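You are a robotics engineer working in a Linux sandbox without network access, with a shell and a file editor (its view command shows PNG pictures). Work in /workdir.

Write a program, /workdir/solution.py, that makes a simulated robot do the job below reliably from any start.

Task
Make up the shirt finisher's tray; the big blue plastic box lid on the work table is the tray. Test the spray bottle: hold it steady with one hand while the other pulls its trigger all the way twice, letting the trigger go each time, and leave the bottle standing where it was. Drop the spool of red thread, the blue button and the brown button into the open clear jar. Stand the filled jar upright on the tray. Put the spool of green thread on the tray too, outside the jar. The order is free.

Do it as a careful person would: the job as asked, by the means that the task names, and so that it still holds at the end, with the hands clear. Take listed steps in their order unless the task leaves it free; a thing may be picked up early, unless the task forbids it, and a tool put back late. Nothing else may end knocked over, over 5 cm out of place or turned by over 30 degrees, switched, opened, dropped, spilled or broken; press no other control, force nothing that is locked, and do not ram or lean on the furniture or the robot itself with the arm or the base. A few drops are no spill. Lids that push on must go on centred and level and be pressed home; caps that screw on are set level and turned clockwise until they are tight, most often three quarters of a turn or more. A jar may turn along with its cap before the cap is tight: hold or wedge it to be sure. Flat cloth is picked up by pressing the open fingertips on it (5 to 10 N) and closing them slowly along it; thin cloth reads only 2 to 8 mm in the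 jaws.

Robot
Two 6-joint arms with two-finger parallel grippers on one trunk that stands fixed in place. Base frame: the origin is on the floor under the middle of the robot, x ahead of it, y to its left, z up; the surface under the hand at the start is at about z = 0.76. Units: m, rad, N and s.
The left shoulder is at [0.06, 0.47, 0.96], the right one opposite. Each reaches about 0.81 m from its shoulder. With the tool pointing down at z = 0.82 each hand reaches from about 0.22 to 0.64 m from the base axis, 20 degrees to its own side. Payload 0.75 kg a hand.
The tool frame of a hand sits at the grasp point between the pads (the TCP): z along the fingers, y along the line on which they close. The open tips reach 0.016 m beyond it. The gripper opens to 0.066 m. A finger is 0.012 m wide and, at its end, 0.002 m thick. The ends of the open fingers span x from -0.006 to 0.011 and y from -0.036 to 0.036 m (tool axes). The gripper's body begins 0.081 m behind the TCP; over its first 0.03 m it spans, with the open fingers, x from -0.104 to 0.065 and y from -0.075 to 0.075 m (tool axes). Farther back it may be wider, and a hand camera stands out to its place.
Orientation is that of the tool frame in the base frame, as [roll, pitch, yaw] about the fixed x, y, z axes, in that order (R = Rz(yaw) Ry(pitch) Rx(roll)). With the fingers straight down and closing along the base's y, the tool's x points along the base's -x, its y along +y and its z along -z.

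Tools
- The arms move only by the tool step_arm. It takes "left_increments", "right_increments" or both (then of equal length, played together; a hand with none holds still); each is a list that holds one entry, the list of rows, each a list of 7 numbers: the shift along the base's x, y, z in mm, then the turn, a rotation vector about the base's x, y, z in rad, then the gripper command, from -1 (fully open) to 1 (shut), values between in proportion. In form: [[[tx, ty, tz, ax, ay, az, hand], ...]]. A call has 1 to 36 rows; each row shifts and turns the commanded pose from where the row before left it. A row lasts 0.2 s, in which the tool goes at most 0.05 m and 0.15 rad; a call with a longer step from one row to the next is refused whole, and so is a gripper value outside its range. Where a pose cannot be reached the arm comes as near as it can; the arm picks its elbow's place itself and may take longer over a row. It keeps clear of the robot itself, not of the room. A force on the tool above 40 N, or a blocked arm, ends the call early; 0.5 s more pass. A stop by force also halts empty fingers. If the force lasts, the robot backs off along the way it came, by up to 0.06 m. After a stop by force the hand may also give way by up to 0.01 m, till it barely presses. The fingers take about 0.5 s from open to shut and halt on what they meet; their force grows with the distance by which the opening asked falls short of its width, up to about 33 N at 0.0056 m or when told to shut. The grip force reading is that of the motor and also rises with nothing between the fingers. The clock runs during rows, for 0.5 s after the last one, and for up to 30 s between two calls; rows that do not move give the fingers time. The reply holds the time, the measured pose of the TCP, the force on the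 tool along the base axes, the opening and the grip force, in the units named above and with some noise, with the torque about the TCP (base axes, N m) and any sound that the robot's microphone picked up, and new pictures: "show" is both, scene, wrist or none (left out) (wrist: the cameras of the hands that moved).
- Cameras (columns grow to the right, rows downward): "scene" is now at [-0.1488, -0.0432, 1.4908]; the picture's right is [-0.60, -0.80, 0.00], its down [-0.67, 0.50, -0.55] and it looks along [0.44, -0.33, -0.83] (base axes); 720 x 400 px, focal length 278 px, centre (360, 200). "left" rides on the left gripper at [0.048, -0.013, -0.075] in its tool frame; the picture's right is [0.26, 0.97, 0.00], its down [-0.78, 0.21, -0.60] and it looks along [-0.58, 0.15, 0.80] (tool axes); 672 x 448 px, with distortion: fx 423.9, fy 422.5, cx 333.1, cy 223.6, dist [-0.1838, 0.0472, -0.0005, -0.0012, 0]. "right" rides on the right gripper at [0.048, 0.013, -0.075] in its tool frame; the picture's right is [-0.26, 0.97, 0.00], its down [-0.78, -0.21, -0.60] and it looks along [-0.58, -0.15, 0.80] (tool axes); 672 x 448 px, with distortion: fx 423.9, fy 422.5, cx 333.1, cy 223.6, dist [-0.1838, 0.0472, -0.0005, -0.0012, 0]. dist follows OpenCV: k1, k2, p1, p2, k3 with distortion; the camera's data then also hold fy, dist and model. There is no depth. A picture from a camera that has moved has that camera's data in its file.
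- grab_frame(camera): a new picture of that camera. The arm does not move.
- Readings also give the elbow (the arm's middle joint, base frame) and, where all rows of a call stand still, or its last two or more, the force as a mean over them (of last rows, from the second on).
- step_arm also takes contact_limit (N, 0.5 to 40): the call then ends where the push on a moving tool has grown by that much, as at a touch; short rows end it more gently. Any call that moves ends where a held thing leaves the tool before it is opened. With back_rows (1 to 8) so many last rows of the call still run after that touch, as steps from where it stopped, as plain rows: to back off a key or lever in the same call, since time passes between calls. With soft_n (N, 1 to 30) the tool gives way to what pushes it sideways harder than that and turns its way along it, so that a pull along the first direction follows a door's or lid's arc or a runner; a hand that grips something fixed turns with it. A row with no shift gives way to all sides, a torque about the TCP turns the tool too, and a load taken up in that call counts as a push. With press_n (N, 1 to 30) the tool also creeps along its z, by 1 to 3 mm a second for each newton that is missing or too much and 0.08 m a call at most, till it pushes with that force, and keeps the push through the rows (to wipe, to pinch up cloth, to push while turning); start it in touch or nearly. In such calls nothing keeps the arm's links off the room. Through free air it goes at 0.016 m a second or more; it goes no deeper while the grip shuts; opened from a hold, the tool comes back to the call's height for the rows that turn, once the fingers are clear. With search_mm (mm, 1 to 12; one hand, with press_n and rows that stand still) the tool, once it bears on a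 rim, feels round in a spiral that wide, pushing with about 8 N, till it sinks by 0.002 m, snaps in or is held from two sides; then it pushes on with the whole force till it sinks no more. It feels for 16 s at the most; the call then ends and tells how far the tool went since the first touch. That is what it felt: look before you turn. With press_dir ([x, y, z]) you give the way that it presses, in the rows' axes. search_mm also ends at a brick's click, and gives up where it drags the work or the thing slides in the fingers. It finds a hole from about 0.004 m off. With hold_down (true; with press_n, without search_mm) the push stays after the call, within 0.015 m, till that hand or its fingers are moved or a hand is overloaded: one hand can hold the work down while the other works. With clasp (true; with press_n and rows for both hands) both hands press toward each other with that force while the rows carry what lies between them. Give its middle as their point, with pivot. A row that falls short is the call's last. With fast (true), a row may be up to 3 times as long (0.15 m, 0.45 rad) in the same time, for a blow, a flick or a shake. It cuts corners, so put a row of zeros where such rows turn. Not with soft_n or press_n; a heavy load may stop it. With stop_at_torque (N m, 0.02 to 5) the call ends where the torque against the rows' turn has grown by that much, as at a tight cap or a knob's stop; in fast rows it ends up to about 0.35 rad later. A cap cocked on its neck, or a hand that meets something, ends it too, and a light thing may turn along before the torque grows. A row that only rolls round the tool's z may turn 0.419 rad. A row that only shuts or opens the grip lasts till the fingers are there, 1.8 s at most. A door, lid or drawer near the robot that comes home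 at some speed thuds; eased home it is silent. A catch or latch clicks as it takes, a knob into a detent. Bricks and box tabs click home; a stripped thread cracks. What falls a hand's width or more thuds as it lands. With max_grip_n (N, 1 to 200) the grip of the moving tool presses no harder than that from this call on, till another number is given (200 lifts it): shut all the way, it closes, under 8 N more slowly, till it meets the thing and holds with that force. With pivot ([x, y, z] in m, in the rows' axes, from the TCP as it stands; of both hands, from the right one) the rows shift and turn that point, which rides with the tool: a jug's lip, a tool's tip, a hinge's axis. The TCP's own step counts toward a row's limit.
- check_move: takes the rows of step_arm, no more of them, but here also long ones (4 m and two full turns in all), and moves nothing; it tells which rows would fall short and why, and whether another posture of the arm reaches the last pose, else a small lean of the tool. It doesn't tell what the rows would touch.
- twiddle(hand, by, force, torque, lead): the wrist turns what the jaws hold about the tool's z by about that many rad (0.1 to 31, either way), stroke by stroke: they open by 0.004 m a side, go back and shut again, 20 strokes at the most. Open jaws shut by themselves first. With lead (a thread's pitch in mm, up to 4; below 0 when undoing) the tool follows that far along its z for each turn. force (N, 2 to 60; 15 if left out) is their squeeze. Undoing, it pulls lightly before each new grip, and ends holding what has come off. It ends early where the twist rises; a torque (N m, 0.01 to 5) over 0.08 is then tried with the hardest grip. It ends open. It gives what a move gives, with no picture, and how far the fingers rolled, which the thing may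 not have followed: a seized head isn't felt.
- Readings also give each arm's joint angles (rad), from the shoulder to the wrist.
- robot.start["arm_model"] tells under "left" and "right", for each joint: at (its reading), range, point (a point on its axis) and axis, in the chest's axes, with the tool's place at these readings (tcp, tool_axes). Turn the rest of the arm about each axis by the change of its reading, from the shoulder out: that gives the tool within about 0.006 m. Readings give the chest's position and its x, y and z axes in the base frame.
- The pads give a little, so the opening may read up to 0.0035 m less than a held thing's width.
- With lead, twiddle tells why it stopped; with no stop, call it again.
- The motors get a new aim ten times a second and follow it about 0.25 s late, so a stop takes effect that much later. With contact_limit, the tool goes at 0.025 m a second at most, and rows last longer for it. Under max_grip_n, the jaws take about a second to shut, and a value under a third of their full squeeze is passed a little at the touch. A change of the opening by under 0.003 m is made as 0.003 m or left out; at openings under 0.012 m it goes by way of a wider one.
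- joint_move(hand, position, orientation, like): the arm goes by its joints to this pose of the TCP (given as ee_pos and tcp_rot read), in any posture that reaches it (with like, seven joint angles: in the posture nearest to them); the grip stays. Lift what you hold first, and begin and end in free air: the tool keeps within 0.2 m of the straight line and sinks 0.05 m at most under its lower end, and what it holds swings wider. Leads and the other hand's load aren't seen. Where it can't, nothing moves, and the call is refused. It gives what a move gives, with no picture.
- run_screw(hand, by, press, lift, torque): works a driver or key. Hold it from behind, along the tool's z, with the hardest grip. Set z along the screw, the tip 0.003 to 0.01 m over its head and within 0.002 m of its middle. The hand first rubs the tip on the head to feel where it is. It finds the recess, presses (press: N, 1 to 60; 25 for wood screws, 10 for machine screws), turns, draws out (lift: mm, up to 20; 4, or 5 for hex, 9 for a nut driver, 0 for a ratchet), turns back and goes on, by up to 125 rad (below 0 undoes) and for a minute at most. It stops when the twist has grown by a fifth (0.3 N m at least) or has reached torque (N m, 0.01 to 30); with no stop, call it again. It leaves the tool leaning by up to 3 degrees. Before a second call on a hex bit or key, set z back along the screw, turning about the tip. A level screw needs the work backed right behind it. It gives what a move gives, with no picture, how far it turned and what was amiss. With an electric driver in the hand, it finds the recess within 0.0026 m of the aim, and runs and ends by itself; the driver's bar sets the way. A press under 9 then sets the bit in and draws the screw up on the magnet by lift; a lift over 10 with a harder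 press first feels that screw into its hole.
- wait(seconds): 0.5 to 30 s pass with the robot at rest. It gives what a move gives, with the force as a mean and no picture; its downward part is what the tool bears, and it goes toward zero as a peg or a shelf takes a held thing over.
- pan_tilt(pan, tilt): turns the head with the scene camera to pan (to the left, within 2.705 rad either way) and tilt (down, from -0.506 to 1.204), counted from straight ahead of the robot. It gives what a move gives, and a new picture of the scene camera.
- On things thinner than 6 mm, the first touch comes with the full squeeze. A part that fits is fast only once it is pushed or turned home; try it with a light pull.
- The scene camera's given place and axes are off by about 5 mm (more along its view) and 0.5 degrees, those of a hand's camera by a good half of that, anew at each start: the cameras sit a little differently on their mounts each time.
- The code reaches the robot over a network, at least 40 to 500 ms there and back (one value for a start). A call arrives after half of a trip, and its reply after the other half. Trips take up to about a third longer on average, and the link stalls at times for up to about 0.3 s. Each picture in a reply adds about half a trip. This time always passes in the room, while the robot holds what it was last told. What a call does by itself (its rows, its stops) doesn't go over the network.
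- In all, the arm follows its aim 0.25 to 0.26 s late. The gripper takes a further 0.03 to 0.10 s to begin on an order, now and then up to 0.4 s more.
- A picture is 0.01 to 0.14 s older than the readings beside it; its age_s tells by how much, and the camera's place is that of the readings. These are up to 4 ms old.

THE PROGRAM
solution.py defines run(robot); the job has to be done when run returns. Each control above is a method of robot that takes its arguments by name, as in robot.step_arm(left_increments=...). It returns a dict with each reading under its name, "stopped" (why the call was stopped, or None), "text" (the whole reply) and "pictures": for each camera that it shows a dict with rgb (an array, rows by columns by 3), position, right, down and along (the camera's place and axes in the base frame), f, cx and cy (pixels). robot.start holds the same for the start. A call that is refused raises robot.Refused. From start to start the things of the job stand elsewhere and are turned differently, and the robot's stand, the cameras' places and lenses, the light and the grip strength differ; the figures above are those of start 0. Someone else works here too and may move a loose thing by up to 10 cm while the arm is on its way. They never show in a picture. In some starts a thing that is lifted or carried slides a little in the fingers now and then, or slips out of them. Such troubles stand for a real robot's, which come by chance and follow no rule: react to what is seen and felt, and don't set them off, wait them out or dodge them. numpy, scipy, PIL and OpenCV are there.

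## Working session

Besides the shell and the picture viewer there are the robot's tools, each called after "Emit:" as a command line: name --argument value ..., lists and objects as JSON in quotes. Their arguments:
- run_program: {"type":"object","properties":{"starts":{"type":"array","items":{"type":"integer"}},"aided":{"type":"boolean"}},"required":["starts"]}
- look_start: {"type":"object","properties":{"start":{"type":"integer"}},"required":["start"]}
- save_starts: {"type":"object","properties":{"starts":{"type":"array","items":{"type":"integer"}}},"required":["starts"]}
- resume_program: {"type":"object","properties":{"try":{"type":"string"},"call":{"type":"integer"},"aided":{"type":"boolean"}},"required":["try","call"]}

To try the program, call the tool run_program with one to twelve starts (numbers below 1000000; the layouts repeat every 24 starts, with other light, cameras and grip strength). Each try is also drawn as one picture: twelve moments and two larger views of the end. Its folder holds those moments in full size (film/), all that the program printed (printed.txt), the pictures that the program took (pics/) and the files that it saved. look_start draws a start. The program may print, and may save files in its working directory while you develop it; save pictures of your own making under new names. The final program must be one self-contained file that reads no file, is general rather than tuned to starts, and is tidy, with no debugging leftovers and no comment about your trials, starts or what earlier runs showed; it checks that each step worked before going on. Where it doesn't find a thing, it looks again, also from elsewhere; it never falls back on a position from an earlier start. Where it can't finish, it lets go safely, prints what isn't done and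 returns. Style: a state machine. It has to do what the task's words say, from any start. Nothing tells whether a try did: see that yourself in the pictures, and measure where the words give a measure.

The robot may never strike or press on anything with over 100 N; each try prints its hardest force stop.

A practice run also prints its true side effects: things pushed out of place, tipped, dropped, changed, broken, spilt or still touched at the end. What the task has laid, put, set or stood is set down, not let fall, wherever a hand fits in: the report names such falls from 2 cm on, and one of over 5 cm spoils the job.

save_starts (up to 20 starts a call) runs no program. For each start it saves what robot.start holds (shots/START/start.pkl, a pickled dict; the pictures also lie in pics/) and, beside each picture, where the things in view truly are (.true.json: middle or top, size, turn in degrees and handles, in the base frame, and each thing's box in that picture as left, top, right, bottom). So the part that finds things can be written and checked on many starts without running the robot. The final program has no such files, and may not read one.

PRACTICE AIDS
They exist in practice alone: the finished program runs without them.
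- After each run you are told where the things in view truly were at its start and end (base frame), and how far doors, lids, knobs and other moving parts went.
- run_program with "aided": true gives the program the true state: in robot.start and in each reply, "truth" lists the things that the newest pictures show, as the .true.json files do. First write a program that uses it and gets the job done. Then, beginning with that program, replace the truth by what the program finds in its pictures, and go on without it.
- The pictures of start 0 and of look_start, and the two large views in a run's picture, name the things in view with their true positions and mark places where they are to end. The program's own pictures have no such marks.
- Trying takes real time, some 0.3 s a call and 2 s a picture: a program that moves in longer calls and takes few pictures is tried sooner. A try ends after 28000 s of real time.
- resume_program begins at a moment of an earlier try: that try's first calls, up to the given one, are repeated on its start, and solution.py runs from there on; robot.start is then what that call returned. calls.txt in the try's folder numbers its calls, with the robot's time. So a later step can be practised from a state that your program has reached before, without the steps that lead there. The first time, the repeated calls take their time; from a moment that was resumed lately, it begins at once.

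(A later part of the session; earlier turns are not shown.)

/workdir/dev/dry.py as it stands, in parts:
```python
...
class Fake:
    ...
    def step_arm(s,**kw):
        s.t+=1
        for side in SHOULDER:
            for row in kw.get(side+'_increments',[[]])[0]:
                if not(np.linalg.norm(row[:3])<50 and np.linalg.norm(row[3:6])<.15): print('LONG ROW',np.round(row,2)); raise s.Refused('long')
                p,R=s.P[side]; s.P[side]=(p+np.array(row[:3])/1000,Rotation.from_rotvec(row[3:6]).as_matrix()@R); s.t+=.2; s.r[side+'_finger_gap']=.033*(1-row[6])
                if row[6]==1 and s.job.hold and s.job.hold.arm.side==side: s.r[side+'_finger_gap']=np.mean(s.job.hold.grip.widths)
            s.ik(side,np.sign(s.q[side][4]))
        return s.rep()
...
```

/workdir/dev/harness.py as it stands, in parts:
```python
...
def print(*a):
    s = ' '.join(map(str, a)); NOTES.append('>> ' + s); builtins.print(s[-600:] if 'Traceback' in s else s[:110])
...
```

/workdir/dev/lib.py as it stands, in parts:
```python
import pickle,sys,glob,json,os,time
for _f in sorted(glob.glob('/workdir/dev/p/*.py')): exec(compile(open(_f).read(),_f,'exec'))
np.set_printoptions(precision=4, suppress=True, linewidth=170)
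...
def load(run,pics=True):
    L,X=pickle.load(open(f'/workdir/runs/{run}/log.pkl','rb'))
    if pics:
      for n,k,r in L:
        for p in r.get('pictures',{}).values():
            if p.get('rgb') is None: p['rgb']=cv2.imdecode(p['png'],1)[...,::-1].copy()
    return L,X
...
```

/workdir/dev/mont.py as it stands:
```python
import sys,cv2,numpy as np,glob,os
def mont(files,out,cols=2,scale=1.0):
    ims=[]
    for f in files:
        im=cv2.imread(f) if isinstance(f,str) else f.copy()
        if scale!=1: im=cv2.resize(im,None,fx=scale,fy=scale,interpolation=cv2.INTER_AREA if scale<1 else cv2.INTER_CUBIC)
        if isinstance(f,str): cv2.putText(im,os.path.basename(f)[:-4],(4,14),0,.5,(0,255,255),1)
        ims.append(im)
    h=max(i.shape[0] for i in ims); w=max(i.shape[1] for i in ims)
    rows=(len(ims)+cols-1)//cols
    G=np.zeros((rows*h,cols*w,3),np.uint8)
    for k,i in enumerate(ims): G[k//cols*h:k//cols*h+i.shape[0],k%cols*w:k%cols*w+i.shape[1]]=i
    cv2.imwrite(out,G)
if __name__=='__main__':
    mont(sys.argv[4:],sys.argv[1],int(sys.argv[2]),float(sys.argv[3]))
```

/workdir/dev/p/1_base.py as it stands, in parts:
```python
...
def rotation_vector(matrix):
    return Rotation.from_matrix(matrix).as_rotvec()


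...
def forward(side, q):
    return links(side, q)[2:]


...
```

Emit:
run_program --starts '[19,11,5,9,12,6]' --aided true

```text
start 19: the program ran to its end; ended at 1454 s after 611 calls; force stops 0; side effects: none; picture: runs/015_start19/film.png
truly, at the start (base frame, m): spray bottle middle [0.41, -0.26, 0.86], turned -180.0 degrees; spray trigger middle [0.375, -0.279, 0.967], turned to -0.0 degrees (shut 0.0, open 20.0); thread spool middle [0.304, -0.409, 0.781], turned -119.0 degrees; pin jar middle [0.393, -0.465, 0.826], turned -132.0 degrees; button middle [0.309, -0.523, 0.762], turned 59.0 degrees; button middle [0.313, -0.468, 0.762], turned 8.0 degrees; box lid middle [0.6, -0.34, 0.772], turned -90.0 degrees; thread spool middle [0.319, -0.312, 0.781], turned 84.0 degrees; spray head middle [0.398, -0.264, 0.892], turned 180.0 degrees; iron heat dial middle [0.307, 0.307, 0.853], turned to 0.0 degrees (shut 0.0, open 270.0); iron middle [0.3, 0.305, 0.867], turned -166.0 degrees
truly, at the end (base frame, m): spray bottle middle [0.374, -0.228, 0.86], turned 148.0 degrees; spray trigger middle [0.334, -0.226, 0.967], turned to -0.0 degrees (shut 0.0, open 20.0); thread spool middle [0.542, -0.31, 0.808], turned -109.0 degrees; pin jar middle [0.54, -0.311, 0.845], turned -102.0 degrees; button middle [0.527, -0.323, 0.785], turned 175.0 degrees; button middle [0.525, -0.302, 0.785], turned -179.0 degrees; box lid middle [0.6, -0.34, 0.772], turned -90.0 degrees; thread spool middle [0.528, -0.43, 0.801], turned 66.0 degrees; spray head middle [0.362, -0.226, 0.892], turned 148.0 degrees; iron heat dial middle [0.307, 0.307, 0.853], turned to 0.0 degrees (shut 0.0, open 270.0); iron middle [0.3, 0.305, 0.867], turned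 -166.0 degrees
truly, parts that move: spray trigger turns from 0 (shut) to 20 (open) degrees: -0 at the start, -0 to 20 on the way, -0 at the end; iron heat dial turns from 0 (shut) to 270 (open) degrees: 0 at the start, 0 to 0 on the way, 0 at the end
brown button: the right arm stopped in row 14 (right hand): the held thing left the tool; the commanded pose i
spray test: the fingers did not bear on the trigger as they should (opening 0.035 m)
spray test: the trigger is not where it should be
looking: the right arm did not get where it was sent
looking: no way found to do: brown button
looking: no way found to do: brown button
looking: no way found to do: brown button
Not done: brown button, bottle
cpu 79

start 11: the program ran to its end; ended at 884 s after 418 calls; force stops 0; side effects: none; picture: runs/015_start11/film.png
truly, at the start (base frame, m): spray bottle middle [0.46, -0.11, 0.86], turned -180.0 degrees; spray trigger middle [0.425, -0.129, 0.967], turned to -0.0 degrees (shut 0.0, open 20.0); thread spool middle [0.295, -0.134, 0.781], turned 141.0 degrees; pin jar middle [0.437, -0.268, 0.826], turned 97.0 degrees; button middle [0.33, -0.262, 0.762], turned 62.0 degrees; button middle [0.366, -0.305, 0.762], turned -129.0 degrees; box lid middle [0.65, -0.213, 0.772], turned -90.0 degrees; thread spool middle [0.376, -0.053, 0.781], turned -124.0 degrees; iron heat dial middle [0.357, 0.457, 0.853], turned to 0.0 degrees (shut 0.0, open 270.0); iron middle [0.35, 0.455, 0.867], turned -166.0 degrees; spray head middle [0.448, -0.114, 0.892], turned 180.0 degrees; folded white shirt middle [0.467, 0.24, 0.795], its own corners (two of the hem, then the upper outer ends) [[0.634, 0.267, 0.792], [0.631, 0.212, 0.793], [0.57, 0.257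, 0.791], [0.566, 0.214, 0.796]], the middle of its top edge [0.656, 0.237, 0.789], 26% lying open; stiff black shirt middle [0.508, 0.26, 0.779], turned -87.0 degrees; hang tag middle [0.566, 0.254, 0.803], its own corners [[0.6, 0.219, 0.8], [0.578, 0.301, 0.8], [0.533, 0.289, 0.803], [0.555, 0.207, 0.803]], 100% lying open
truly, at the end (base frame, m): spray bottle middle [0.462, -0.113, 0.86], turned -178.0 degrees; spray trigger middle [0.427, -0.133, 0.967], turned to -0.0 degrees (shut 0.0, open 20.0); thread spool middle [0.575, -0.119, 0.808], turned 63.0 degrees; pin jar middle [0.585, -0.129, 0.845], turned 1.0 degrees; button middle [0.579, -0.125, 0.785], turned -3.0 degrees; button middle [0.592, -0.147, 0.785], turned 58.0 degrees; box lid middle [0.65, -0.213, 0.772], turned -90.0 degrees; thread spool middle [0.574, -0.299, 0.801], turned -154.0 degrees; iron heat dial middle [0.357, 0.457, 0.853], turned to 0.0 degrees (shut 0.0, open 270.0); iron middle [0.35, 0.455, 0.867], turned -166.0 degrees; spray head middle [0.45, -0.118, 0.892], turned -178.0 degrees
truly, parts that move: spray trigger turns from 0 (shut) to 20 (open) degrees: -0 at the start, -0 to 20 on the way, -0 at the end; iron heat dial turns from 0 (shut) to 270 (open) degrees: 0 at the start, 0 to 0 on the way, 0 at the end
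spray test: the fingers did not bear on the trigger as they should (opening 0.034 m)
looking: the left arm did not get where it was sent
The job is done.
cpu 100

start 5: the program ran to its end; ended at 921 s after 427 calls; force stops 0; side effects: none; picture: runs/015_start5/film.png
truly, at the start (base frame, m): spray bottle middle [0.41, -0.11, 0.86], turned 180.0 degrees; spray trigger middle [0.375, -0.129, 0.967], turned to -0.0 degrees (shut 0.0, open 20.0); thread spool middle [0.298, -0.207, 0.781], turned -5.0 degrees; pin jar middle [0.393, -0.235, 0.826], turned -105.0 degrees; button middle [0.331, -0.223, 0.762], turned 53.0 degrees; button middle [0.39, -0.329, 0.762], turned 147.0 degrees; box lid middle [0.6, -0.19, 0.772], turned -90.0 degrees; thread spool middle [0.377, -0.037, 0.781], turned -147.0 degrees; spray head middle [0.398, -0.114, 0.892], turned 180.0 degrees; cloth offcut middle [0.249, 0.097, 0.761], its own corners [[0.234, 0.126, 0.76], [0.227, 0.043, 0.76], [0.269, 0.057, 0.761], [0.264, 0.157, 0.761]], 100% lying open; folded white shirt middle [0.417, 0.239, 0.795], its own corners (two of the hem, then the upper outer ends) [[0.585, 0.267, 0.792], [0.581, 0.212, 0.793], [0.52, 0.257, 0.791], [0.516, 0.214, 0.796]], the middle of its top edge [0.607, 0.237, 0.789], 26% lying open; stiff black shirt middle [0.445, 0.228, 0.766], turned -89.0 degrees; tag string middle [0.541, 0.197, 0.802]; stiff black shirt middle [0.458, 0.26, 0.779], turned -87.0 degrees; hang tag middle [0.516, 0.254, 0.803], its own corners [[0.55, 0.219, 0.8], [0.528, 0.301, 0.8], [0.483, 0.289, 0.803], [0.505, 0.207, 0.803]], 100% lying open
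truly, at the end (base frame, m): spray bottle middle [0.405, -0.122, 0.86], turned 178.0 degrees; spray trigger middle [0.37, -0.139, 0.967], turned to -0.0 degrees (shut 0.0, open 20.0); thread spool middle [0.546, -0.161, 0.807], turned 116.0 degrees; pin jar middle [0.539, -0.162, 0.845], turned 165.0 degrees; button middle [0.527, -0.157, 0.785], turned -37.0 degrees; button middle [0.518, -0.163, 0.789], turned 88.0 degrees; box lid middle [0.6, -0.19, 0.772], turned -90.0 degrees; thread spool middle [0.523, -0.278, 0.801], turned -135.0 degrees; iron heat dial middle [0.307, 0.457, 0.853], turned to 0.0 degrees (shut 0.0, open 270.0); iron middle [0.3, 0.455, 0.867], turned -166.0 degrees; spray head middle [0.394, -0.126, 0.892], turned 178.0 degrees; folded white shirt middle [0.417, 0.239, 0.795], its own corners (two of the hem, then the upper outer ends) [[0.585, 0.267, 0.792], [0.581, 0.212, 0.793], [0.52, 0.257, 0.791], [0.516, 0.214, 0.796]], the middle of its top edge [0.607, 0.237, 0.789], 26% lying open
truly, parts that move: spray trigger turns from 0 (shut) to 20 (open) degrees: -0 at the start, -0 to 20 on the way, -0 at the end; iron heat dial turns from 0 (shut) to 270 (open) degrees: 0 at the start, 0 to 0 on the way, 0 at the end
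blue button: it is no longer where it was
blue button: it is no longer where it was
blue button: it is no longer where it was
spray test: the right arm stopped in row 6 (right hand): the arm was blocked (hand on the other arm); the comm
looking: the left arm did not get where it was sent
The job is done.
cpu 68

start 9: the program ran to its end; ended at 771 s after 365 calls; force stops 0; side effects: none; picture: runs/015_start9/film.png
truly, at the start (base frame, m): spray bottle middle [0.41, -0.06, 0.86], turned 180.0 degrees; spray trigger middle [0.375, -0.079, 0.967], turned to -0.0 degrees (shut 0.0, open 20.0); thread spool middle [0.299, -0.229, 0.781], turned -21.0 degrees; pin jar middle [0.278, -0.12, 0.826], turned 25.0 degrees; button middle [0.368, -0.128, 0.762], turned -104.0 degrees; button middle [0.444, -0.359, 0.762], turned -10.0 degrees; box lid middle [0.6, -0.14, 0.772], turned -90.0 degrees; thread spool middle [0.419, 0.034, 0.781], turned -44.0 degrees; spray head middle [0.398, -0.064, 0.892], turned 180.0 degrees; cloth offcut middle [0.249, 0.147, 0.761], its own corners [[0.234, 0.176, 0.76], [0.227, 0.093, 0.76], [0.269, 0.107, 0.761], [0.264, 0.207, 0.761]], 100% lying open; folded white shirt middle [0.417, 0.289, 0.795], its own corners (two of the hem, then the upper outer ends) [[0.585, 0.317, 0.792], [0.581, 0.262, 0.793], [0.52, 0.307, 0.791], [0.516, 0.264, 0.796]], the middle of its top edge [0.607, 0.287, 0.789], 26% lying open; stiff black shirt middle [0.445, 0.278, 0.766], turned -89.0 degrees; tag string middle [0.541, 0.247, 0.802]; stiff black shirt middle [0.458, 0.31, 0.779], turned -87.0 degrees
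truly, at the end (base frame, m): spray bottle middle [0.422, -0.059, 0.86], turned -180.0 degrees; spray trigger middle [0.387, -0.078, 0.967], turned to -0.0 degrees (shut 0.0, open 20.0); thread spool middle [0.539, -0.17, 0.804], turned -105.0 degrees; pin jar middle [0.533, -0.168, 0.845], turned 105.0 degrees; button middle [0.514, -0.159, 0.785], turned -24.0 degrees; button middle [0.549, -0.167, 0.785], turned -36.0 degrees; box lid middle [0.6, -0.14, 0.772], turned -90.0 degrees; thread spool middle [0.628, -0.228, 0.801], turned 32.0 degrees; iron heat dial middle [0.307, 0.507, 0.853], turned to 0.0 degrees (shut 0.0, open 270.0); iron middle [0.3, 0.505, 0.867], turned -166.0 degrees; folded white shirt middle [0.417, 0.289, 0.795], its own corners (two of the hem, then the upper outer ends) [[0.585, 0.317, 0.792], [0.581, 0.262, 0.793], [0.52, 0.307, 0.791], [0.516, 0.264, 0.796]], the middle of its top edge [0.607, 0.287, 0.789], 26% lying open; stiff black shirt middle [0.458, 0.31, 0.779], turned -87.0 degrees; hang tag middle [0.516, 0.304, 0.803], its own corners [[0.55, 0.269, 0.8], [0.528, 0.351, 0.8], [0.483, 0.339, 0.803], [0.505, 0.257, 0.803]], 100% lying open
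truly, parts that move: spray trigger turns from 0 (shut) to 20 (open) degrees: -0 at the start, -0 to 20 on the way, -0 at the end; iron heat dial turns from 0 (shut) to 270 (open) degrees: 0 at the start, 0 to 0 on the way, 0 at the end
spray test: the fingers did not bear on the trigger as they should (opening 0.031 m)
The job is done.
cpu 67

start 12: the program ran to its end; ended at 678 s after 335 calls; force stops 0; side effects: none; picture: runs/015_start12/film.png
truly, at the start (base frame, m): spray bottle middle [0.41, -0.06, 0.86], turned 180.0 degrees; spray trigger middle [0.375, -0.079, 0.967], turned to -0.0 degrees (shut 0.0, open 20.0); thread spool middle [0.388, -0.132, 0.781], turned 17.0 degrees; pin jar middle [0.382, -0.335, 0.826], turned 24.0 degrees; box lid middle [0.6, -0.14, 0.772], turned -90.0 degrees; thread spool middle [0.414, 0.016, 0.781], turned -16.0 degrees; iron heat dial middle [0.307, 0.507, 0.853], turned to 0.0 degrees (shut 0.0, open 270.0); iron middle [0.3, 0.505, 0.867], turned -166.0 degrees; folded white shirt middle [0.417, 0.289, 0.795], its own corners (two of the hem, then the upper outer ends) [[0.585, 0.317, 0.792], [0.581, 0.262, 0.793], [0.52, 0.307, 0.791], [0.516, 0.264, 0.796]], the middle of its top edge [0.607, 0.287, 0.789], 26% lying open; hang tag middle [0.516, 0.304, 0.803], its own corners [[0.55, 0.269, 0.8], [0.528, 0.351, 0.8], [0.483, 0.339, 0.803], [0.505, 0.257, 0.803]], 100% lying open; stiff black shirt middle [0.458, 0.31, 0.779], turned -87.0 degrees; stiff black shirt middle [0.445, 0.278, 0.766], turned -89.0 degrees; spray head middle [0.398, -0.064, 0.892], turned 180.0 degrees; tag string middle [0.541, 0.247, 0.802]
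truly, at the end (base frame, m): spray bottle middle [0.415, -0.059, 0.86], turned -172.0 degrees; spray trigger middle [0.382, -0.083, 0.967], turned to -0.0 degrees (shut 0.0, open 20.0); thread spool middle [0.531, -0.109, 0.808], turned -15.0 degrees; pin jar middle [0.539, -0.109, 0.845], turned -97.0 degrees; button middle [0.52, -0.102, 0.785], turned -46.0 degrees; box lid middle [0.6, -0.14, 0.772], turned -90.0 degrees; thread spool middle [0.523, -0.225, 0.801], turned -18.0 degrees; iron heat dial middle [0.307, 0.507, 0.853], turned to 0.0 degrees (shut 0.0, open 270.0); iron middle [0.3, 0.505, 0.867], turned -166.0 degrees; folded white shirt middle [0.417, 0.289, 0.795], its own corners (two of the hem, then the upper outer ends) [[0.585, 0.317, 0.792], [0.581, 0.262, 0.793], [0.52, 0.307, 0.791], [0.516, 0.264, 0.796]], the middle of its top edge [0.607, 0.287, 0.789], 26% lying open; stiff black shirt middle [0.458, 0.31, 0.779], turned -87.0 degrees; hang tag middle [0.516, 0.304, 0.803], its own corners [[0.55, 0.269, 0.8], [0.528, 0.351, 0.8], [0.483, 0.339, 0.803], [0.505, 0.257, 0.803]], 100% lying open
truly, parts that move: spray trigger turns from 0 (shut) to 20 (open) degrees: -0 at the start, -0 to 20 on the way, -0 at the end; iron heat dial turns from 0 (shut) to 270 (open) degrees: 0 at the start, 0 to 0 on the way, 0 at the end
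red spool: the jar is no longer where it was
The job is done.
cpu 64

start 6: the program ran to its end; ended at 867 s after 408 calls; force stops 0; side effects: none; picture: runs/015_start6/film.png
truly, at the start (base frame, m): spray bottle middle [0.41, -0.06, 0.86], turned -180.0 degrees; spray trigger middle [0.375, -0.079, 0.967], turned to -0.0 degrees (shut 0.0, open 20.0); thread spool middle [0.256, -0.132, 0.781], turned -83.0 degrees; pin jar middle [0.378, -0.162, 0.826], turned 2.0 degrees; button middle [0.266, -0.163, 0.762], turned -6.0 degrees; button middle [0.342, -0.227, 0.762], turned 71.0 degrees; box lid middle [0.609, -0.152, 0.772], turned -94.0 degrees; thread spool middle [0.247, -0.05, 0.781], turned -31.0 degrees; spray head middle [0.398, -0.064, 0.892], turned 180.0 degrees; cloth offcut middle [0.249, 0.147, 0.761], its own corners [[0.234, 0.176, 0.76], [0.227, 0.093, 0.76], [0.269, 0.107, 0.761], [0.264, 0.207, 0.761]], 100% lying open; folded white shirt middle [0.417, 0.29, 0.795], its own corners (two of the hem, then the upper outer ends) [[0.584, 0.317, 0.792], [0.581, 0.262, 0.793], [0.52, 0.307, 0.791], [0.516, 0.264, 0.796]], the middle of its top edge [0.606, 0.287, 0.789], 26% lying open; stiff black shirt middle [0.445, 0.278, 0.766], turned -89.0 degrees; stiff black shirt middle [0.458, 0.31, 0.779], turned -87.0 degrees; hang tag middle [0.516, 0.304, 0.803], its own corners [[0.55, 0.269, 0.8], [0.528, 0.351, 0.8], [0.483, 0.339, 0.803], [0.505, 0.257, 0.803]], 100% lying open
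truly, at the end (base frame, m): spray bottle middle [0.409, -0.056, 0.86], turned -180.0 degrees; spray trigger middle [0.374, -0.075, 0.967], turned to -0.0 degrees (shut 0.0, open 20.0); thread spool middle [0.561, -0.058, 0.798], turned 79.0 degrees; pin jar middle [0.561, -0.058, 0.845], turned -90.0 degrees; box lid middle [0.609, -0.152, 0.772], turned -94.0 degrees; thread spool middle [0.533, -0.175, 0.801], turned -45.0 degrees; iron heat dial middle [0.307, 0.507, 0.853], turned to 0.0 degrees (shut 0.0, open 270.0); iron middle [0.3, 0.505, 0.867], turned -166.0 degrees; folded white shirt middle [0.417, 0.29, 0.795], its own corners (two of the hem, then the upper outer ends) [[0.584, 0.317, 0.792], [0.581, 0.262, 0.793], [0.52, 0.307, 0.791], [0.516, 0.264, 0.796]], the middle of its top edge [0.606, 0.287, 0.789], 26% lying open; stiff black shirt middle [0.458, 0.31, 0.779], turned -87.0 degrees; hang tag middle [0.516, 0.304, 0.803], its own corners [[0.55, 0.269, 0.8], [0.528, 0.351, 0.8], [0.483, 0.339, 0.803], [0.505, 0.257, 0.803]], 100% lying open
truly, parts that move: spray trigger turns from 0 (shut) to 20 (open) degrees: -0 at the start, -0 to 20 on the way, -0 at the end; iron heat dial turns from 0 (shut) to 270 (open) degrees: 0 at the start, 0 to 0 on the way, 0 at the end
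red spool: it is no longer where it was
spray test: the right arm stopped in row 6 (right hand): the arm was blocked (hand on the other arm); the comm
looking: the left arm did not get where it was sent
The job is done.
cpu 76
```

```bash
cd /workdir/runs; for s in 11 9; do echo == $s; sed -n '/hold bottle/,$p' 015_start$s/notes.txt | grep -v "confirm [^b]\|seek" | cut -c1-170 | head -34; done
```

```text
== 11
217 hold bottle left -90 75 [-0.6   0.6   1.5  -1.64  0.92  2.04] 2.12
222 confirm bottle l sh0.71 e1.63 c0.76 [-1.  -0.1]
224 confirm bottle l sh0.69 e1.60 c0.63 [0. 0.]
228 at err [-0.6 -0.4 -1.1] F [-15.7  15.5   4. ] gap 0.066
229 shut err [ 0.1 -0.5 -2. ] F [-14.99  14.22   3.97] gap 0.0586
233 inhand sprayer [ 0.5  0.1 -1.2] e1.17 c0.53 s0.87
235 at err [ 0.2  1.1 -0.5] F [-14.7  -5.7   4.3] gap 0.0452
236 inhand sprayer [ 0.4  0.1 -0.9] e1.08 c0.59 s0.71
242 at err [ 2.8 -1.7  1.7] F [ 20.6 -12.4  11.3] gap 0.0456
244 pinch open 66.0 gap 64.8 err [-0.9  5.3  5.4] rot [-1. -0.  1.] F [ -7. -14. -10.] G 0.0 | ang -0.0 b [0.453, -0.102, 0.863] 162.0 7
245 pinch open 61.0 gap 61.6 err [0.3 6.5 6.2] rot [-1. -0.  2.] F [-13.   8. -13.] G 3.1 | ang -0.0 b [0.454, -0.101, 0.863] 162.0 7
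246 pinch open 56.0 gap 56.6 err [0.1 7.  6.4] rot [-1. -0.  1.] F [-12.   6. -12.] G 2.8 | ang -0.0 b [0.454, -0.101, 0.863] 162.0 7
247 pinch open 51.0 gap 51.6 err [1.1 7.6 7.1] rot [-1. -0.  1.] F [-10.   6. -10.] G 3.6 | ang -0.0 b [0.454, -0.101, 0.863] 162.0 7
248 pinch open 46.0 gap 46.8 err [0.9 9.4 6.7] rot [-1. -0.  1.] F [-9.  1. -9.] G 4.3 | ang -0.0 b [0.453, -0.102, 0.863] 162.0 7
249 pinch open 41.0 gap 42.2 err [ 0.7 10.6  6.8] rot [-1. -0.  1.] F [-9.  2. -9.] G 4.3 | ang -0.0 b [0.452, -0.102, 0.863] 162.0 7
250 pinch open 30.0 gap 34.2 err [ 0.2 13.1  6. ] rot [-1. -0.  1.] F [-10.   3. -10.] G 23.7 | ang -0.0 b [0.451, -0.103, 0.863] 161.0 7
252 pinch open 44.8 gap 45.6 err [1.5 8.9 8.6] rot [-2.  0.  1.] F [-10.   9.  -9.] G 1.3 | ang -0.0 b [0.453, -0.102, 0.863] 162.0 7
253 pinch open 55.4 gap 54.0 err [1.4 4.9 7. ] rot [-1. -0.  1.] F [  7. -25.  -3.] G 0.1 | ang -0.0 b [0.451, -0.103, 0.863] 161.0 7
254 pinch open 66.0 gap 63.6 err [1.1 2.2 4.4] rot [ 0. -0.  1.] F [  9. -30.  -4.] G 0.1 | ang -0.0 b [0.447, -0.106, 0.863] 160.0 7
260 pinch open 66.0 gap 66.0 err [-5.5  2.7  2.4] rot [-0. -0.  0.] F [-3. 14. -3.] G 0.1 | ang -0.0 b [0.459, -0.095, 0.862] 162.0 5
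261 pinch open 66.0 gap 66.0 err [-2.5  2.   2.5] rot [-1.  0. -0.] F [  8. -16.   1.] G 0.0 | ang -0.0 b [0.459, -0.095, 0.862] 162.0 5
>> spray test: the fingers did not bear on the trigger as they should (opening 0.034 m)
278 confirm bottle r sh1.00 e0.04 c0.00 [-6.2 -5.1]
280 confirm bottle r sh0.89 e0.17 c0.06 [1.2 6.8]
282 confirm bottle r sh1.00 e0.00 c0.07 [ 0.  -0.2]
284 confirm bottle r sh1.00 e0.23 c0.01 [-7.7  1. ]
286 confirm bottle r sh0.98 e0.19 c0.00 [6.8 6.5]
300 hold bottle left -120 85 [-0.24  0.89  1.15 -1.36  1.78  2.08] 2.98
306 confirm bottle l sh0.47 e1.35 c0.43 [-0.6  0.3]
310 confirm bottle l sh0.69 e1.02 c0.20 [0. 0.]
314 at err [-0.1 -1.3  0.8] F [-3.1  2.3  4.4] gap 0.066
315 shut err [-0.1 -1.4  1.1] F [ 5.63 -2.02  4.24] gap 0.0574
317 inhand sprayer [ 0.6  0.3 -0.9] e1.28 c0.51 s0.95
322 at err [-0.6  0.5 -0.5] F [-21.7 -16.2   0.3] gap 0.066
== 9
223 hold bottle left -105 85 [-0.46  0.75  1.44 -1.62  1.36  2.18] 2.77
228 confirm bottle l sh0.62 e1.61 c0.51 [-1.8  0.4]
230 confirm bottle l sh0.75 e1.67 c0.50 [0. 0.]
237 at err [-0.7 -0.8  0.5] F [ 5.7 -4.3 -7.9] gap 0.066
238 shut err [-0.6 -0.9  0.9] F [ 1.15 -1.45 -2.94] gap 0.0564
242 inhand sprayer [ 0.9  0.1 -1.7] e1.19 c0.48 s0.89
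249 at err [ 0.9 -0.1 -1. ] F [-10.   -2.1   2.3] gap 0.0456
250 inhand sprayer [ 0.6  0.1 -1.5] e1.06 c0.57 s0.73
256 at err [ 4.8 -3.1  2.8] F [  5.3 -18.   12. ] gap 0.0462
258 pinch open 66.0 gap 65.3 err [ -3.5 -10.   -8.4] rot [ 2. -0.  0.] F [ 0.  0. -2.] G 0.1 | ang -0.0 b [0.412, -0.057, 0.863] 171.0 7
259 pinch open 61.0 gap 59.8 err [-3.2 -6.2 -4.1] rot [ 6. -2. -0.] F [ -7. -18. -20.] G 0.1 | ang -0.0 b [0.413, -0.054, 0.863] 170.0 9
260 pinch open 56.0 gap 54.7 err [-3. -3. -4.] rot [ 6. -2. -0.] F [-10.  -8. -24.] G 0.1 | ang -0.0 b [0.413, -0.053, 0.863] 170.0 9
261 pinch open 51.0 gap 49.6 err [-3.1  1.4 -2.8] rot [ 6. -2. -0.] F [-13.  -0. -25.] G 0.2 | ang -0.0 b [0.414, -0.053, 0.863] 170.0 9
262 pinch open 46.0 gap 44.9 err [-2.8  4.5 -1.8] rot [ 5. -2. -1.] F [-13.   2. -26.] G 0.2 | ang 0.2 b [0.415, -0.053, 0.864] 171.0 10
263 pinch open 41.0 gap 41.1 err [-2.7  6.4 -1.9] rot [ 5. -2. -1.] F [-12.  -1. -23.] G 1.1 | ang 1.3 b [0.415, -0.053, 0.864] 171.0 10
264 pinch open 30.0 gap 31.3 err [-2.7  8.9 -2.2] rot [ 6. -2. -2.] F [-11.  -3. -20.] G 4.0 | ang -0.0 b [0.415, -0.053, 0.864] 172.0 10
266 pinch open 42.9 gap 41.1 err [-1.   3.1  0.9] rot [ 5. -1. -2.] F [-11.   5. -22.] G 0.0 | ang -0.0 b [0.417, -0.052, 0.864] 173.0 11
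267 pinch open 54.4 gap 52.7 err [ 2.4  2.9 -0.9] rot [ 6. -1. -1.] F [  6. -17. -13.] G 0.0 | ang -0.0 b [0.412, -0.056, 0.864] 171.0 10
268 pinch open 66.0 gap 63.9 err [ 2.5 -1.9 -2. ] rot [ 6. -1. -1.] F [  7. -22. -10.] G 0.1 | ang -0.0 b [0.409, -0.058, 0.863] 169.0 9
274 pinch open 66.0 gap 63.9 err [ 6.9 -3.  -1.9] rot [ 3. -1. -2.] F [  6.  -3. -11.] G 0.2 | ang -0.0 b [0.404, -0.065, 0.869] 170.0 13
275 pinch open 66.0 gap 65.6 err [ 0.6  9.6 13.6] rot [ 0. -1. -1.] F [ 10. -13.   4.] G 0.1 | ang -0.0 b [0.414, -0.053, 0.867] 171.0 4
>> spray test: the fingers did not bear on the trigger as they should (opening 0.031 m)
288 confirm bottle l sh1.00 e1.44 c0.22 [8.7 2.5]
288 hold bottle left -105 75 [-0.47  0.67  1.38 -1.43  1.27  1.99] 2.76
291 confirm bottle l sh0.71 e1.44 c0.63 [-0.2  0. ]
293 confirm bottle l sh0.66 e1.59 c0.52 [0. 0.]
295 at err [ 0.3 -0.1  0.7] F [ 2.5 -1.7  3.7] gap 0.0656
296 shut err [-0.3 -0.5 -0.4] F [-5.15  4.43  5.07] gap 0.0575
300 inhand sprayer [ 1.9  0.  -1.5] e1.15 c0.46 s0.97
303 at err [ 1.2 -0.6  0.2] F [-10.4  -6.8   4.7] gap 0.0656
304 inhand sprayer [ 1.6  0.  -1.2] e1.13 c0.50 s0.98
307 at err [ 0.5  0.6 -0.2] F [-1.   1.   2.9] gap 0.0656
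309 pinch open 66.0 gap 66.0 err [-2.   0.7  0.2] rot [-0. -0.  0.] F [-6. -4.  1.] G 0.8 | ang 2.2 b [0.419, -0.058, 0.86] 172.0 0
310 pinch open 61.0 gap 59.8 err [-1.1  1.7 -0.3] rot [-0. -0.  0.] F [-6. 10. -6.] G 13.2 | ang 9.4 b [0.418, -0.059, 0.86] 172.0 0
```

```bash
cd /workdir/runs; for s in 5 6; do echo == $s; sed -n '/hold bottle/,$p' 015_start$s/notes.txt | grep -v "confirm [^b]\|seek" | cut -c1-250 | head -14; done; echo; grep -B3 -A3 "did not get" 015_start{11,5,6,19}/notes.txt | cut -c1-150 | head -40
```

```text
== 5
258 hold bottle left -105 85 [-0.55  0.8   1.33 -1.65  1.28  2.13] 2.77
264 confirm bottle l sh0.64 e1.68 c0.73 [ 0.1 -0. ]
266 confirm bottle l sh0.74 e1.88 c0.74 [-0.1  0. ]
272 at err [ 0.6  0.4 -0.8] F [-3.7  4.4 -6.7] gap 0.0661
273 shut err [0.1 0.5 0.2] F [-0.78  0.46 -2.31] gap 0.0568
277 inhand sprayer [ 0.5  0.1 -2. ] e1.24 c0.54 s0.87
279 at err [ 0.4  0.3 -0.8] F [-11.4  -4.8   4.5] gap 0.0435
280 inhand sprayer [-0.1 -0.  -1.9] e1.07 c0.61 s0.69
286 at err [ 4.8 -3.1  3.3] F [ 16.1 -14.8  14.8] gap 0.0444
288 pinch open 66.0 gap 64.1 err [ 4.4  2.8 -0. ] rot [-0.  0.  2.] F [ -5. -15. -13.] G 0.1 | ang -0.0 b [0.404, -0.108, 0.864] 177.0 11
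289 pinch open 61.0 gap 59.7 err [4.4 6.7 2.7] rot [-1.  0.  2.] F [ -8.   1. -14.] G 0.1 | ang -0.0 b [0.404, -0.108, 0.864] 176.0 11
290 pinch open 56.0 gap 54.8 err [4.6 7.6 4.4] rot [-2.  1.  2.] F [-11.   3. -14.] G 0.0 | ang -0.0 b [0.406, -0.107, 0.864] 176.0 11
291 pinch open 51.0 gap 50.2 err [ 5.  11.   4.9] rot [-2.  0.  2.] F [-11.   4. -14.] G 0.2 | ang -0.0 b [0.407, -0.106, 0.864] 177.0 11
292 pinch open 46.0 gap 45.8 err [ 4.4 11.1  5. ] rot [-2.  0.  1.] F [ -7.  -2. -11.] G 0.0 | ang -0.0 b [0.407, -0.107, 0.864] 177.0 11
== 6
244 hold bottle left -120 85 [-0.46  1.02  0.88 -1.47  1.6   1.91] 2.95
249 confirm bottle l sh0.52 e1.60 c0.68 [ 1.  -0.5]
251 confirm bottle l sh0.46 e1.44 c0.60 [ 0.1 -0.1]
256 at err [-0.7 -0.4  0.3] F [-11.8   8.6  -0.1] gap 0.066
257 shut err [-0.8 -0.5  2.4] F [-4.75  2.18 -0.08] gap 0.0588
261 inhand sprayer [-0.9 -0.1  0.3] e1.64 c0.63 s0.83
262 at err [ 0.4  0.8 -0.8] F [-12.1  -7.7   4.7] gap 0.0445
263 inhand sprayer [-0.7 -0.1  0.4] e1.31 c0.50 s0.70
269 at err [ 7.4 -6.2  1.4] F [  2.5 -25.   19.3] gap 0.0442
271 pinch open 66.0 gap 64.5 err [11.5  2.5  0. ] rot [0. 1. 1.] F [ -7. -12. -18.] G 0.0 | ang -0.0 b [0.405, -0.056, 0.862] 170.0 3
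272 pinch open 61.0 gap 60.3 err [12.4  6.1  2.6] rot [-1.  1.  1.] F [ -6.   5. -20.] G 0.1 | ang -0.0 b [0.406, -0.055, 0.862] 170.0 3
273 pinch open 56.0 gap 55.9 err [13.6  7.8  4.4] rot [-1.  1.  1.] F [ -5.   5. -18.] G 0.1 | ang -0.0 b [0.407, -0.055, 0.861] 170.0 3
274 pinch open 51.0 gap 52.3 err [13.3  8.   4.6] rot [-1.  1.  1.] F [ -5.   4. -16.] G 3.7 | ang -0.0 b [0.407, -0.056, 0.861] 171.0 3
275 pinch open 46.0 gap 47.3 err [13.   8.   4.2] rot [-1.  1.  1.] F [ -4.   2. -15.] G 3.5 | ang -0.0 b [0.407, -0.056, 0.861] 171.0 3

015_start11/notes.txt-386 confirm bottle l sh1.00 e0.65 c0.29 [ 6.2 -0.2]
015_start11/notes.txt-386 confirm jar l sh1.00 e1.18 c0.00 [-0.4 -1.2]
015_start11/notes.txt-386 confirm green spool l sh1.00 e1.66 c0.45 [-1.  -4.1]
015_start11/notes.txt:>> looking: the left arm did not get where it was sent
015_start11/notes.txt-392 confirm tray l sh0.50 e1.95 c0.45 [0.  0.8]
015_start11/notes.txt-392 confirm bottle l sh0.84 e1.62 c0.08 [10.  -5.1]
015_start11/notes.txt-392 confirm jar l sh1.00 e0.99 c0.00 [-0.2  0.6]
--
015_start5/notes.txt-408 pinch open 66.0 gap 66.1 err [ 0.2 -0.6 -0.2] rot [ 0. -0. -0.] F [-5.  6. -2.] G 0.0 | ang -0.0 b [0.405, -0.12, 0.86] 178.0
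015_start5/notes.txt-409 pinch open 66.0 gap 66.1 err [1.7 0.1 0.6] rot [-0. -0.  0.] F [  9. -13.   2.] G 0.1 | ang -0.0 b [0.405, -0.12, 0.86] 178.0
015_start5/notes.txt-409 pulled 21.8 yaw 204 nod -0.9
015_start5/notes.txt:>> looking: the left arm did not get where it was sent
015_start5/notes.txt-425 confirm tray l sh0.40 e1.97 c0.86 [0.2 0. ]
015_start5/notes.txt-425 confirm bottle l sh1.00 e1.62 c0.47 [1.4 0. ]
015_start5/notes.txt-425 confirm jar l sh1.00 e1.14 c0.00 [-8.1 -2.7]
--
015_start6/notes.txt-281 pinch open 66.0 gap 61.6 err [12.3  5.6  3.5] rot [-1.  1. -1.] F [ 10. -23.  -5.] G 0.0 | ang -0.0 b [0.406, -0.058, 0.862] 
015_start6/notes.txt-282 STOPPED stopped in row 6 (right hand): the arm was blocked (hand on the other arm); the commanded pose is now the measured on
015_start6/notes.txt->> spray test: the right arm stopped in row 6 (right hand): the arm was blocked (hand on the other arm); the commanded pose is no
015_start6/notes.txt:>> looking: the left arm did not get where it was sent
015_start6/notes.txt-306 confirm tray l sh0.47 e2.04 c0.60 [0.8 1.6]
015_start6/notes.txt-306 confirm bottle l sh1.00 e0.78 c0.28 [-9.8 -6.8]
015_start6/notes.txt-306 confirm jar l sh0.89 e1.15 c0.00 [-0.4 -0.6]
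--
015_start19/notes.txt-444 pulled 21.3 yaw 191 nod -0.2
015_start19/notes.txt-445 inhand sprayer [5.2 2.7 3.7] e0.68 c0.53 s0.99
015_start19/notes.txt->> spray test: the trigger is not where it should be
015_start19/notes.txt:>> looking: the right arm did not get where it was sent
015_start19/notes.txt-465 confirm tray r sh0.43 e2.22 c0.79 [0.  1.6]
015_start19/notes.txt-465 confirm bottle r sh0.94 e1.05 c0.57 [10. -3.]
015_start19/notes.txt-465 confirm jar r sh1.00 e1.29 c0.00 [ 0.8 -1.1]
```

```bash
cd /workdir/dev; cat > t33.py <<'E'
import sys; sys.path.insert(0,'/workdir/dev')
from lib import *
# follows whose end is far from the target
for run in sys.argv[1:]:
    L,X=load(run,False); F=[x for x in X if x[0]=='follow']
    for j,x in enumerate(F):
        if np.abs(x[3]-x[4]).max()>0.1:
            for y in F[j-2:j+1]:
                n,k,r=L[y[1]]; print(run,y[1],n,y[2],len(k[y[2]+'_increments'][0]),'tgt',y[3].round(2),'is',y[4].round(2),'prev',L[y[1]-1][0])
            print('   ',L[x[1]][2]['text'][:260].replace('\n',' '))
E
python3 t33.py 015_start11 015_start5 015_start6 015_start19 | cut -c1-300
```

```text
015_start11 383 step_arm left 10 tgt [-0.35  0.86  1.22 -1.41  1.68  2.09] is [-0.34  0.85  1.22 -1.41  1.69  2.1 ] prev step_arm
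015_start11 384 step_arm left 27 tgt [-0.28  0.68  1.29 -0.99  1.27  0.09] is [-0.29  0.67  1.28 -0.96  1.26  0.1 ] prev step_arm
015_start11 385 step_arm left 31 tgt [-0.64  0.37  1.19 -0.49  0.8  -2.82] is [-0.63  0.41  1.08 -0.46  0.89 -2.8 ] prev step_arm
    t: 814.5 left_ee_pos: [0.5153, 0.0563, 1.102] left_tcp_rot: [2.803, -0.812, -0.642] left_ft_force: [5.8, -4.2, -3.1] left_moment: [0.17, 0.09, -0.07] left_finger_gap: 0.0656 left_grasp_force: 0.1 left_joint angles: [0.625, 0.421, 0.0, 1.079, 0.459, 0.89, 2.827
015_start11 384 step_arm left 27 tgt [-0.28  0.68  1.29 -0.99  1.27  0.09] is [-0.29  0.67  1.28 -0.96  1.26  0.1 ] prev step_arm
015_start11 385 step_arm left 31 tgt [-0.64  0.37  1.19 -0.49  0.8  -2.82] is [-0.63  0.41  1.08 -0.46  0.89 -2.8 ] prev step_arm
015_start11 387 step_arm left 9 tgt [-0.56  0.15  1.05 -0.39  1.49 -2.43] is [-0.56  0.21  0.92 -0.38  1.57 -2.41] prev grab_frame
    t: 817.3 left_ee_pos: [0.4238, 0.1583, 1.1979] left_tcp_rot: [-3.119, -0.564, -1.351] left_ft_force: [5.6, -4.7, -2.3] left_moment: [-0.28, -0.19, 0.06] left_finger_gap: 0.0656 left_grasp_force: 0.1 left_joint angles: [0.555, 0.218, 0.0, 0.916, 0.375, 1.573, 2
015_start5 418 step_arm left 2 tgt [-0.79  0.95  0.94 -1.46  1.    1.79] is [-0.78  0.95  0.94 -1.45  1.01  1.77] prev step_arm
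015_start5 419 step_arm left 10 tgt [-0.67  0.79  1.17 -1.47  1.1   1.89] is [-0.67  0.79  1.18 -1.47  1.1   1.88] prev step_arm
015_start5 420 step_arm left 18 tgt [-0.82  0.57  1.25 -0.52  0.93  2.24] is [-0.86  0.59  1.27 -0.46  0.92  2.09] prev step_arm
    t: 905.0 left_ee_pos: [0.3796, -0.0166, 0.919] left_tcp_rot: [2.653, 0.258, 0.365] left_ft_force: [17.4, -18.5, -1.2] left_moment: [0.16, 0.35, -0.13] left_finger_gap: 0.0661 left_grasp_force: 0.0 left_joint angles: [0.862, 0.593, 0.0, 1.269, 0.478, 0.932, -2.
015_start6 299 step_arm right 23 tgt [-0.1  -0.55  1.85  0.    1.55  0.  ] is [-0.1  -0.54  1.85  0.    1.55 -0.01] prev joint_move
015_start6 300 step_arm left 10 tgt [-0.51  0.77  1.07 -0.91  1.34  2.01] is [-0.52  0.77  1.09 -0.9   1.34  1.93] prev step_arm
015_start6 301 step_arm left 25 tgt [-0.81  0.57  1.06  0.43  0.96  2.49] is [-0.84  0.58  1.06  0.48  0.99  2.35] prev step_arm
    t: 663.6 left_ee_pos: [0.527, 0.0759, 0.9929] left_tcp_rot: [3.129, -0.642, -0.117] left_ft_force: [1.1, -0.9, -6.8] left_moment: [-0.2, -0.04, -0.08] left_finger_gap: 0.0634 left_grasp_force: 0.1 left_joint angles: [0.826, 0.583, 0.0, 1.072, -0.464, 1.012, -2
015_start19 456 step_arm left 10 tgt [-0.99  0.43  1.66 -0.16 -0.31  0.12] is [-0.99  0.45  1.66 -0.14 -0.3   0.11] prev joint_move
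015_start19 458 step_arm left 19 tgt [ 0.1  -0.55  1.85  0.    1.55  0.  ] is [ 0.1  -0.54  1.85  0.    1.55 -0.  ] prev joint_move
015_start19 460 step_arm right 21 tgt [-0.03  0.45  0.68  0.47  1.86  2.2 ] is [-0.03  0.53  0.51  0.49  1.94  2.23] prev step_arm
    t: 1056.4 left_ee_pos: [0.3009, 0.5006, 1.1343] left_tcp_rot: [3.067, 0.275, -3.077] left_ft_force: [11.3, -0.5, 8.2] left_moment: [-0.02, -0.39, -0.07] left_finger_gap: 0.0658 left_grasp_force: 0.0 left_joint angles: [-0.065, -0.536, 0.0, 1.845, -0.075, 1.557
```

```bash
cd /workdir/dev; cat > t34.py <<'E'
import sys; sys.path.insert(0,'/workdir/dev')
from lib import *
# measured pose minus sent pose for one arm
run,side,a,b=sys.argv[1],sys.argv[2],int(sys.argv[3]),int(sys.argv[4]); L,X=load(run,False); F={x[1]:x for x in X if x[0]=='follow' and x[2]==side}
for i in range(a,b):
    n,k,r=L[i]
    if i in F:
        x=F[i]; p,R=forward(side,x[4]-x[8][:6]); P,Q=forward(side,x[3]-x[8][:6])
        print(i,len(k[side+'_increments'][0]),'tgt',x[3].round(2),'d',(1000*(p-P)).round(),np.degrees(rotation_vector(R@Q.T)).round(),'bias',np.abs(x[6]).max().round(3),'F',r[side+'_ft_force'],[l for l in r['text'].split('\n') if ':' in l and l.split(':')[0] in('note','notes','stopped','sound','heard')])
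    elif n=='joint_move' and k['hand']==side: print(i,n)
    elif r.get('stopped'): print(i,n,list(k)[0],r['stopped'][:150])
E
python3 t34.py 015_start5 left 405 424 | cut -c1-200; python3 t34.py 015_start6 left 280 304| cut -c1-200; python3 t34.py 015_start11 left 376 391| cut -c1-200; python3 t34.py 015_start19 right 440 464 | cut -c1-200; python3 -c "
from lib import *
L,X=load('015_start5',False); print(L[420][2]['text'][-700:]); print(list(L[420][2]))"
```

```text
414 1 tgt [-0.79  0.97  0.96 -1.48  1.    1.83] d [2. 0. 1.] [0. 1. 0.] bias 0.05 F [0.0, -1.0, 0.4] []
415 1 tgt [-0.79  0.97  0.96 -1.48  1.    1.83] d [2. 0. 1.] [0. 1. 0.] bias 0.05 F [-3.4, 1.9, 0.7] []
416 1 tgt [-0.79  0.97  0.96 -1.48  1.    1.83] d [2. 0. 1.] [0. 1. 0.] bias 0.05 F [0.2, 0.2, -1.0] []
417 4 tgt [-0.79  0.95  0.94 -1.46  1.    1.79] d [-0.  0. -2.] [0. 1. 0.] bias 0.05 F [7.1, -9.8, -7.9] []
418 2 tgt [-0.79  0.95  0.94 -1.46  1.    1.79] d [-0.  1. -0.] [ 0.  1. -0.] bias 0.05 F [-4.0, 4.1, -7.5] []
419 10 tgt [-0.67  0.79  1.17 -1.47  1.1   1.89] d [-0.  2. -3.] [0. 1. 0.] bias 0.05 F [19.9, -16.7, -7.5] []
420 18 tgt [-0.82  0.57  1.25 -0.52  0.93  2.24] d [-20.  -6. -23.] [4. 4. 4.] bias 0.0 F [17.4, -18.5, -1.2] []
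422 1 tgt [-0.86  0.59  1.27 -0.46  0.92  2.09] d [0. 0. 0.] [0. 0. 0.] bias 0.0 F [18.9, -18.7, -0.5] []
423 joint_move
282 step_arm right_increments stopped in row 6 (right hand): the arm was blocked (hand on the other arm); the commanded pose is now the measured one
288 1 tgt [-0.67  1.1   0.82 -1.54  1.41  1.91] d [-11.  -4.   4.] [ 2.  4. -2.] bias 0.007 F [-7.5, 4.5, 0.3] []
289 1 tgt [-0.67  1.1   0.82 -1.54  1.41  1.91] d [-11.  -4.   4.] [ 2.  4. -2.] bias 0.007 F [-6.8, 4.7, 1.0] []
290 1 tgt [-0.67  1.1   0.82 -1.54  1.41  1.91] d [-11.  -4.   4.] [ 2.  4. -2.] bias 0.007 F [-7.2, 5.2, 1.4] []
291 5 tgt [-0.68  1.04  0.89 -1.54  1.39  1.92] d [-10.  -3.  -5.] [ 2.  4. -2.] bias 0.007 F [23.6, -17.9, -8.8] []
292 2 tgt [-0.68  1.04  0.89 -1.54  1.39  1.92] d [-4. -1. -0.] [ 2.  3. -0.] bias 0.017 F [23.3, -18.9, -9.5] []
293 2 tgt [-0.68  1.04  0.89 -1.54  1.39  1.92] d [-1.  0. -1.] [1. 2. 0.] bias 0.038 F [5.6, -4.2, -7.9] []
294 10 tgt [-0.56  0.99  0.96 -1.5   1.5   1.94] d [-2.  1. -1.] [ 1.  2. -0.] bias 0.038 F [22.3, -14.9, -8.3] []
295 1 tgt [-0.56  0.99  0.96 -1.5   1.5   1.94] d [-2.  1. -1.] [ 1.  2. -0.] bias 0.038 F [18.9, -12.6, -6.9] []
300 10 tgt [-0.51  0.77  1.07 -0.91  1.34  2.01] d [-12.  -3.  -9.] [3. 4. 2.] bias 0.0 F [16.9, -8.9, -3.7] []
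301 25 tgt [-0.81  0.57  1.06  0.43  0.96  2.49] d [-12.  -7.  -7.] [-1.  0.  5.] bias 0.0 F [1.1, -0.9, -6.8] []
303 1 tgt [-0.84  0.58  1.06  0.48  0.99  2.35] d [0. 0. 0.] [ 0. -0. -0.] bias 0.0 F [3.1, -3.3, -6.5] []
377 1 tgt [-0.47  0.87  1.29 -1.47  1.57  2.16] d [ 1. -6.  6.] [-2. -2.  1.] bias 0.005 F [2.7, -1.8, 0.9] []
378 1 tgt [-0.47  0.87  1.29 -1.47  1.57  2.16] d [ 1. -6.  6.] [-2. -2.  1.] bias 0.005 F [-7.2, 3.5, 2.5] []
379 1 tgt [-0.47  0.87  1.29 -1.47  1.57  2.16] d [ 1. -6.  6.] [-3. -2.  1.] bias 0.005 F [-10.0, 4.7, 0.8] []
380 5 tgt [-0.48  0.85  1.27 -1.47  1.56  2.12] d [ 2. -3.  8.] [-2. -2.  1.] bias 0.005 F [1.1, 1.3, -7.8] []
381 2 tgt [-0.48  0.85  1.27 -1.47  1.56  2.12] d [ 1. -2.  4.] [-1. -1. -0.] bias 0.017 F [11.5, -6.2, -4.1] []
382 2 tgt [-0.48  0.85  1.27 -1.47  1.56  2.12] d [-1.  1.  1.] [-0. -0.  0.] bias 0.026 F [2.4, -3.5, 1.6] []
383 10 tgt [-0.35  0.86  1.22 -1.41  1.68  2.09] d [-0.  2.  4.] [-0. -0. -0.] bias 0.026 F [-18.2, 5.1, 3.2] []
384 27 tgt [-0.28  0.68  1.29 -0.99  1.27  0.09] d [ 2. -2.  7.] [ 1. -3. -1.] bias 0.0 F [21.9, -7.0, -3.7] []
385 31 tgt [-0.64  0.37  1.19 -0.49  0.8  -2.82] d [ 5. -4.  6.] [ 2. -1. -3.] bias 0.0 F [5.8, -4.2, -3.1] []
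387 9 tgt [-0.56  0.15  1.05 -0.39  1.49 -2.43] d [ 5. -4.  9.] [ 2. -1. -3.] bias 0.0 F [5.6, -4.7, -2.3] []
389 1 tgt [-0.56  0.21  0.92 -0.38  1.57 -2.41] d [0. 0. 0.] [0. 0. 0.] bias 0.0 F [6.4, -4.3, -1.9] []
390 joint_move
447 1 tgt [ 0.27  0.56  1.63  0.92  1.69 -2.34] d [2. 2. 2.] [ 1. -0. -0.] bias 0.012 F [4.1, 1.3, -0.9] []
448 1 tgt [ 0.27  0.56  1.63  0.92  1.69 -2.34] d [2. 2. 2.] [ 1. -0. -0.] bias 0.012 F [-6.2, -2.2, -0.2] []
449 1 tgt [ 0.27  0.56  1.63  0.92  1.69 -2.34] d [2. 2. 2.] [ 1. -0. -0.] bias 0.012 F [-6.1, -1.5, -0.1] []
450 4 tgt [ 0.27  0.54  1.61  0.92  1.72 -2.31] d [3. 0. 5.] [ 0. -0. -0.] bias 0.012 F [-2.6, -0.9, -10.1] []
451 2 tgt [ 0.27  0.54  1.61  0.92  1.72 -2.31] d [1. 0. 6.] [ 0. -1. -0.] bias 0.018 F [5.6, 1.6, 3.0] []
452 2 tgt [ 0.27  0.54  1.61  0.92  1.72 -2.31] d [-1. -0.  1.] [ 0. -0. -0.] bias 0.023 F [4.5, 0.3, 5.5] []
453 10 tgt [ 0.16  0.59  1.39  0.89  1.9  -2.24] d [0. 0. 0.] [ 0. -0.  0.] bias 0.023 F [-20.2, -1.9, -0.2] []
454 1 tgt [ 0.16  0.59  1.39  0.89  1.9  -2.24] d [ 0. -1.  1.] [ 0. -0. -0.] bias 0.023 F [-19.1, -2.0, -0.2] []
460 21 tgt [-0.03  0.45  0.68  0.47  1.86  2.2 ] d [9. 1. 4.] [0. 0. 1.] bias 0.0 F [-4.1, 1.3, -10.4] []
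461 1 tgt [-0.03  0.53  0.51  0.49  1.94  2.23] d [ 0. -0.  1.] [ 0. -0. -0.] bias 0.0 F [-3.6, 1.5, -10.5] []
463 joint_move
t_moment: [0.16, 0.35, -0.13]
left_finger_gap: 0.0661
left_grasp_force: 0.0
left_joint angles: [0.862, 0.593, 0.0, 1.269, 0.478, 0.932, -2.072]
left_elbow: [0.2011, 0.305, 1.1761]
right_ee_pos: [0.2966, -0.4966, 1.1353]
right_tcp_rot: [-3.115, 0.267, 3.073]
right_ft_force: [0.1, 1.7, -7.5]
right_moment: [-0.13, -0.37, -0.02]
right_finger_gap: 0.0661
right_grasp_force: 0.1
right_joint angles: [-0.096, -0.543, 0.0, 1.843, -0.017, 1.574, -0.03]
right_elbow: [-0.043, -0.4601, 1.2482]
left joints allow a turn about the tool's z of: [0.873, -5.061]
chest position: [0.0002, -0.0001, 0.96]
chest axes: [[1.0, 0.0, 0.0], [0.0, 1.0, 0.0], [0.0, 0.0, 1.0]]
head pan, tilt: [-0.218, 0.763]
stops so far: 1
['stopped', 'text', 't', 'left_ee_pos', 'left_tcp_rot', 'left_ft_force', 'left_moment', 'left_finger_gap', 'left_grasp_force', 'left_joint angles', 'left_elbow', 'right_ee_pos', 'right_tcp_rot', 'right_ft_force', 'right_moment', 'right_finger_gap', 'right_grasp_force', 'right_joint angles', 'right_elbow', "left joints allow a turn about the tool's z of", 'chest position', 'chest axes', 'head pan, tilt', 'stops so far', 'truth', 'pictures']
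```

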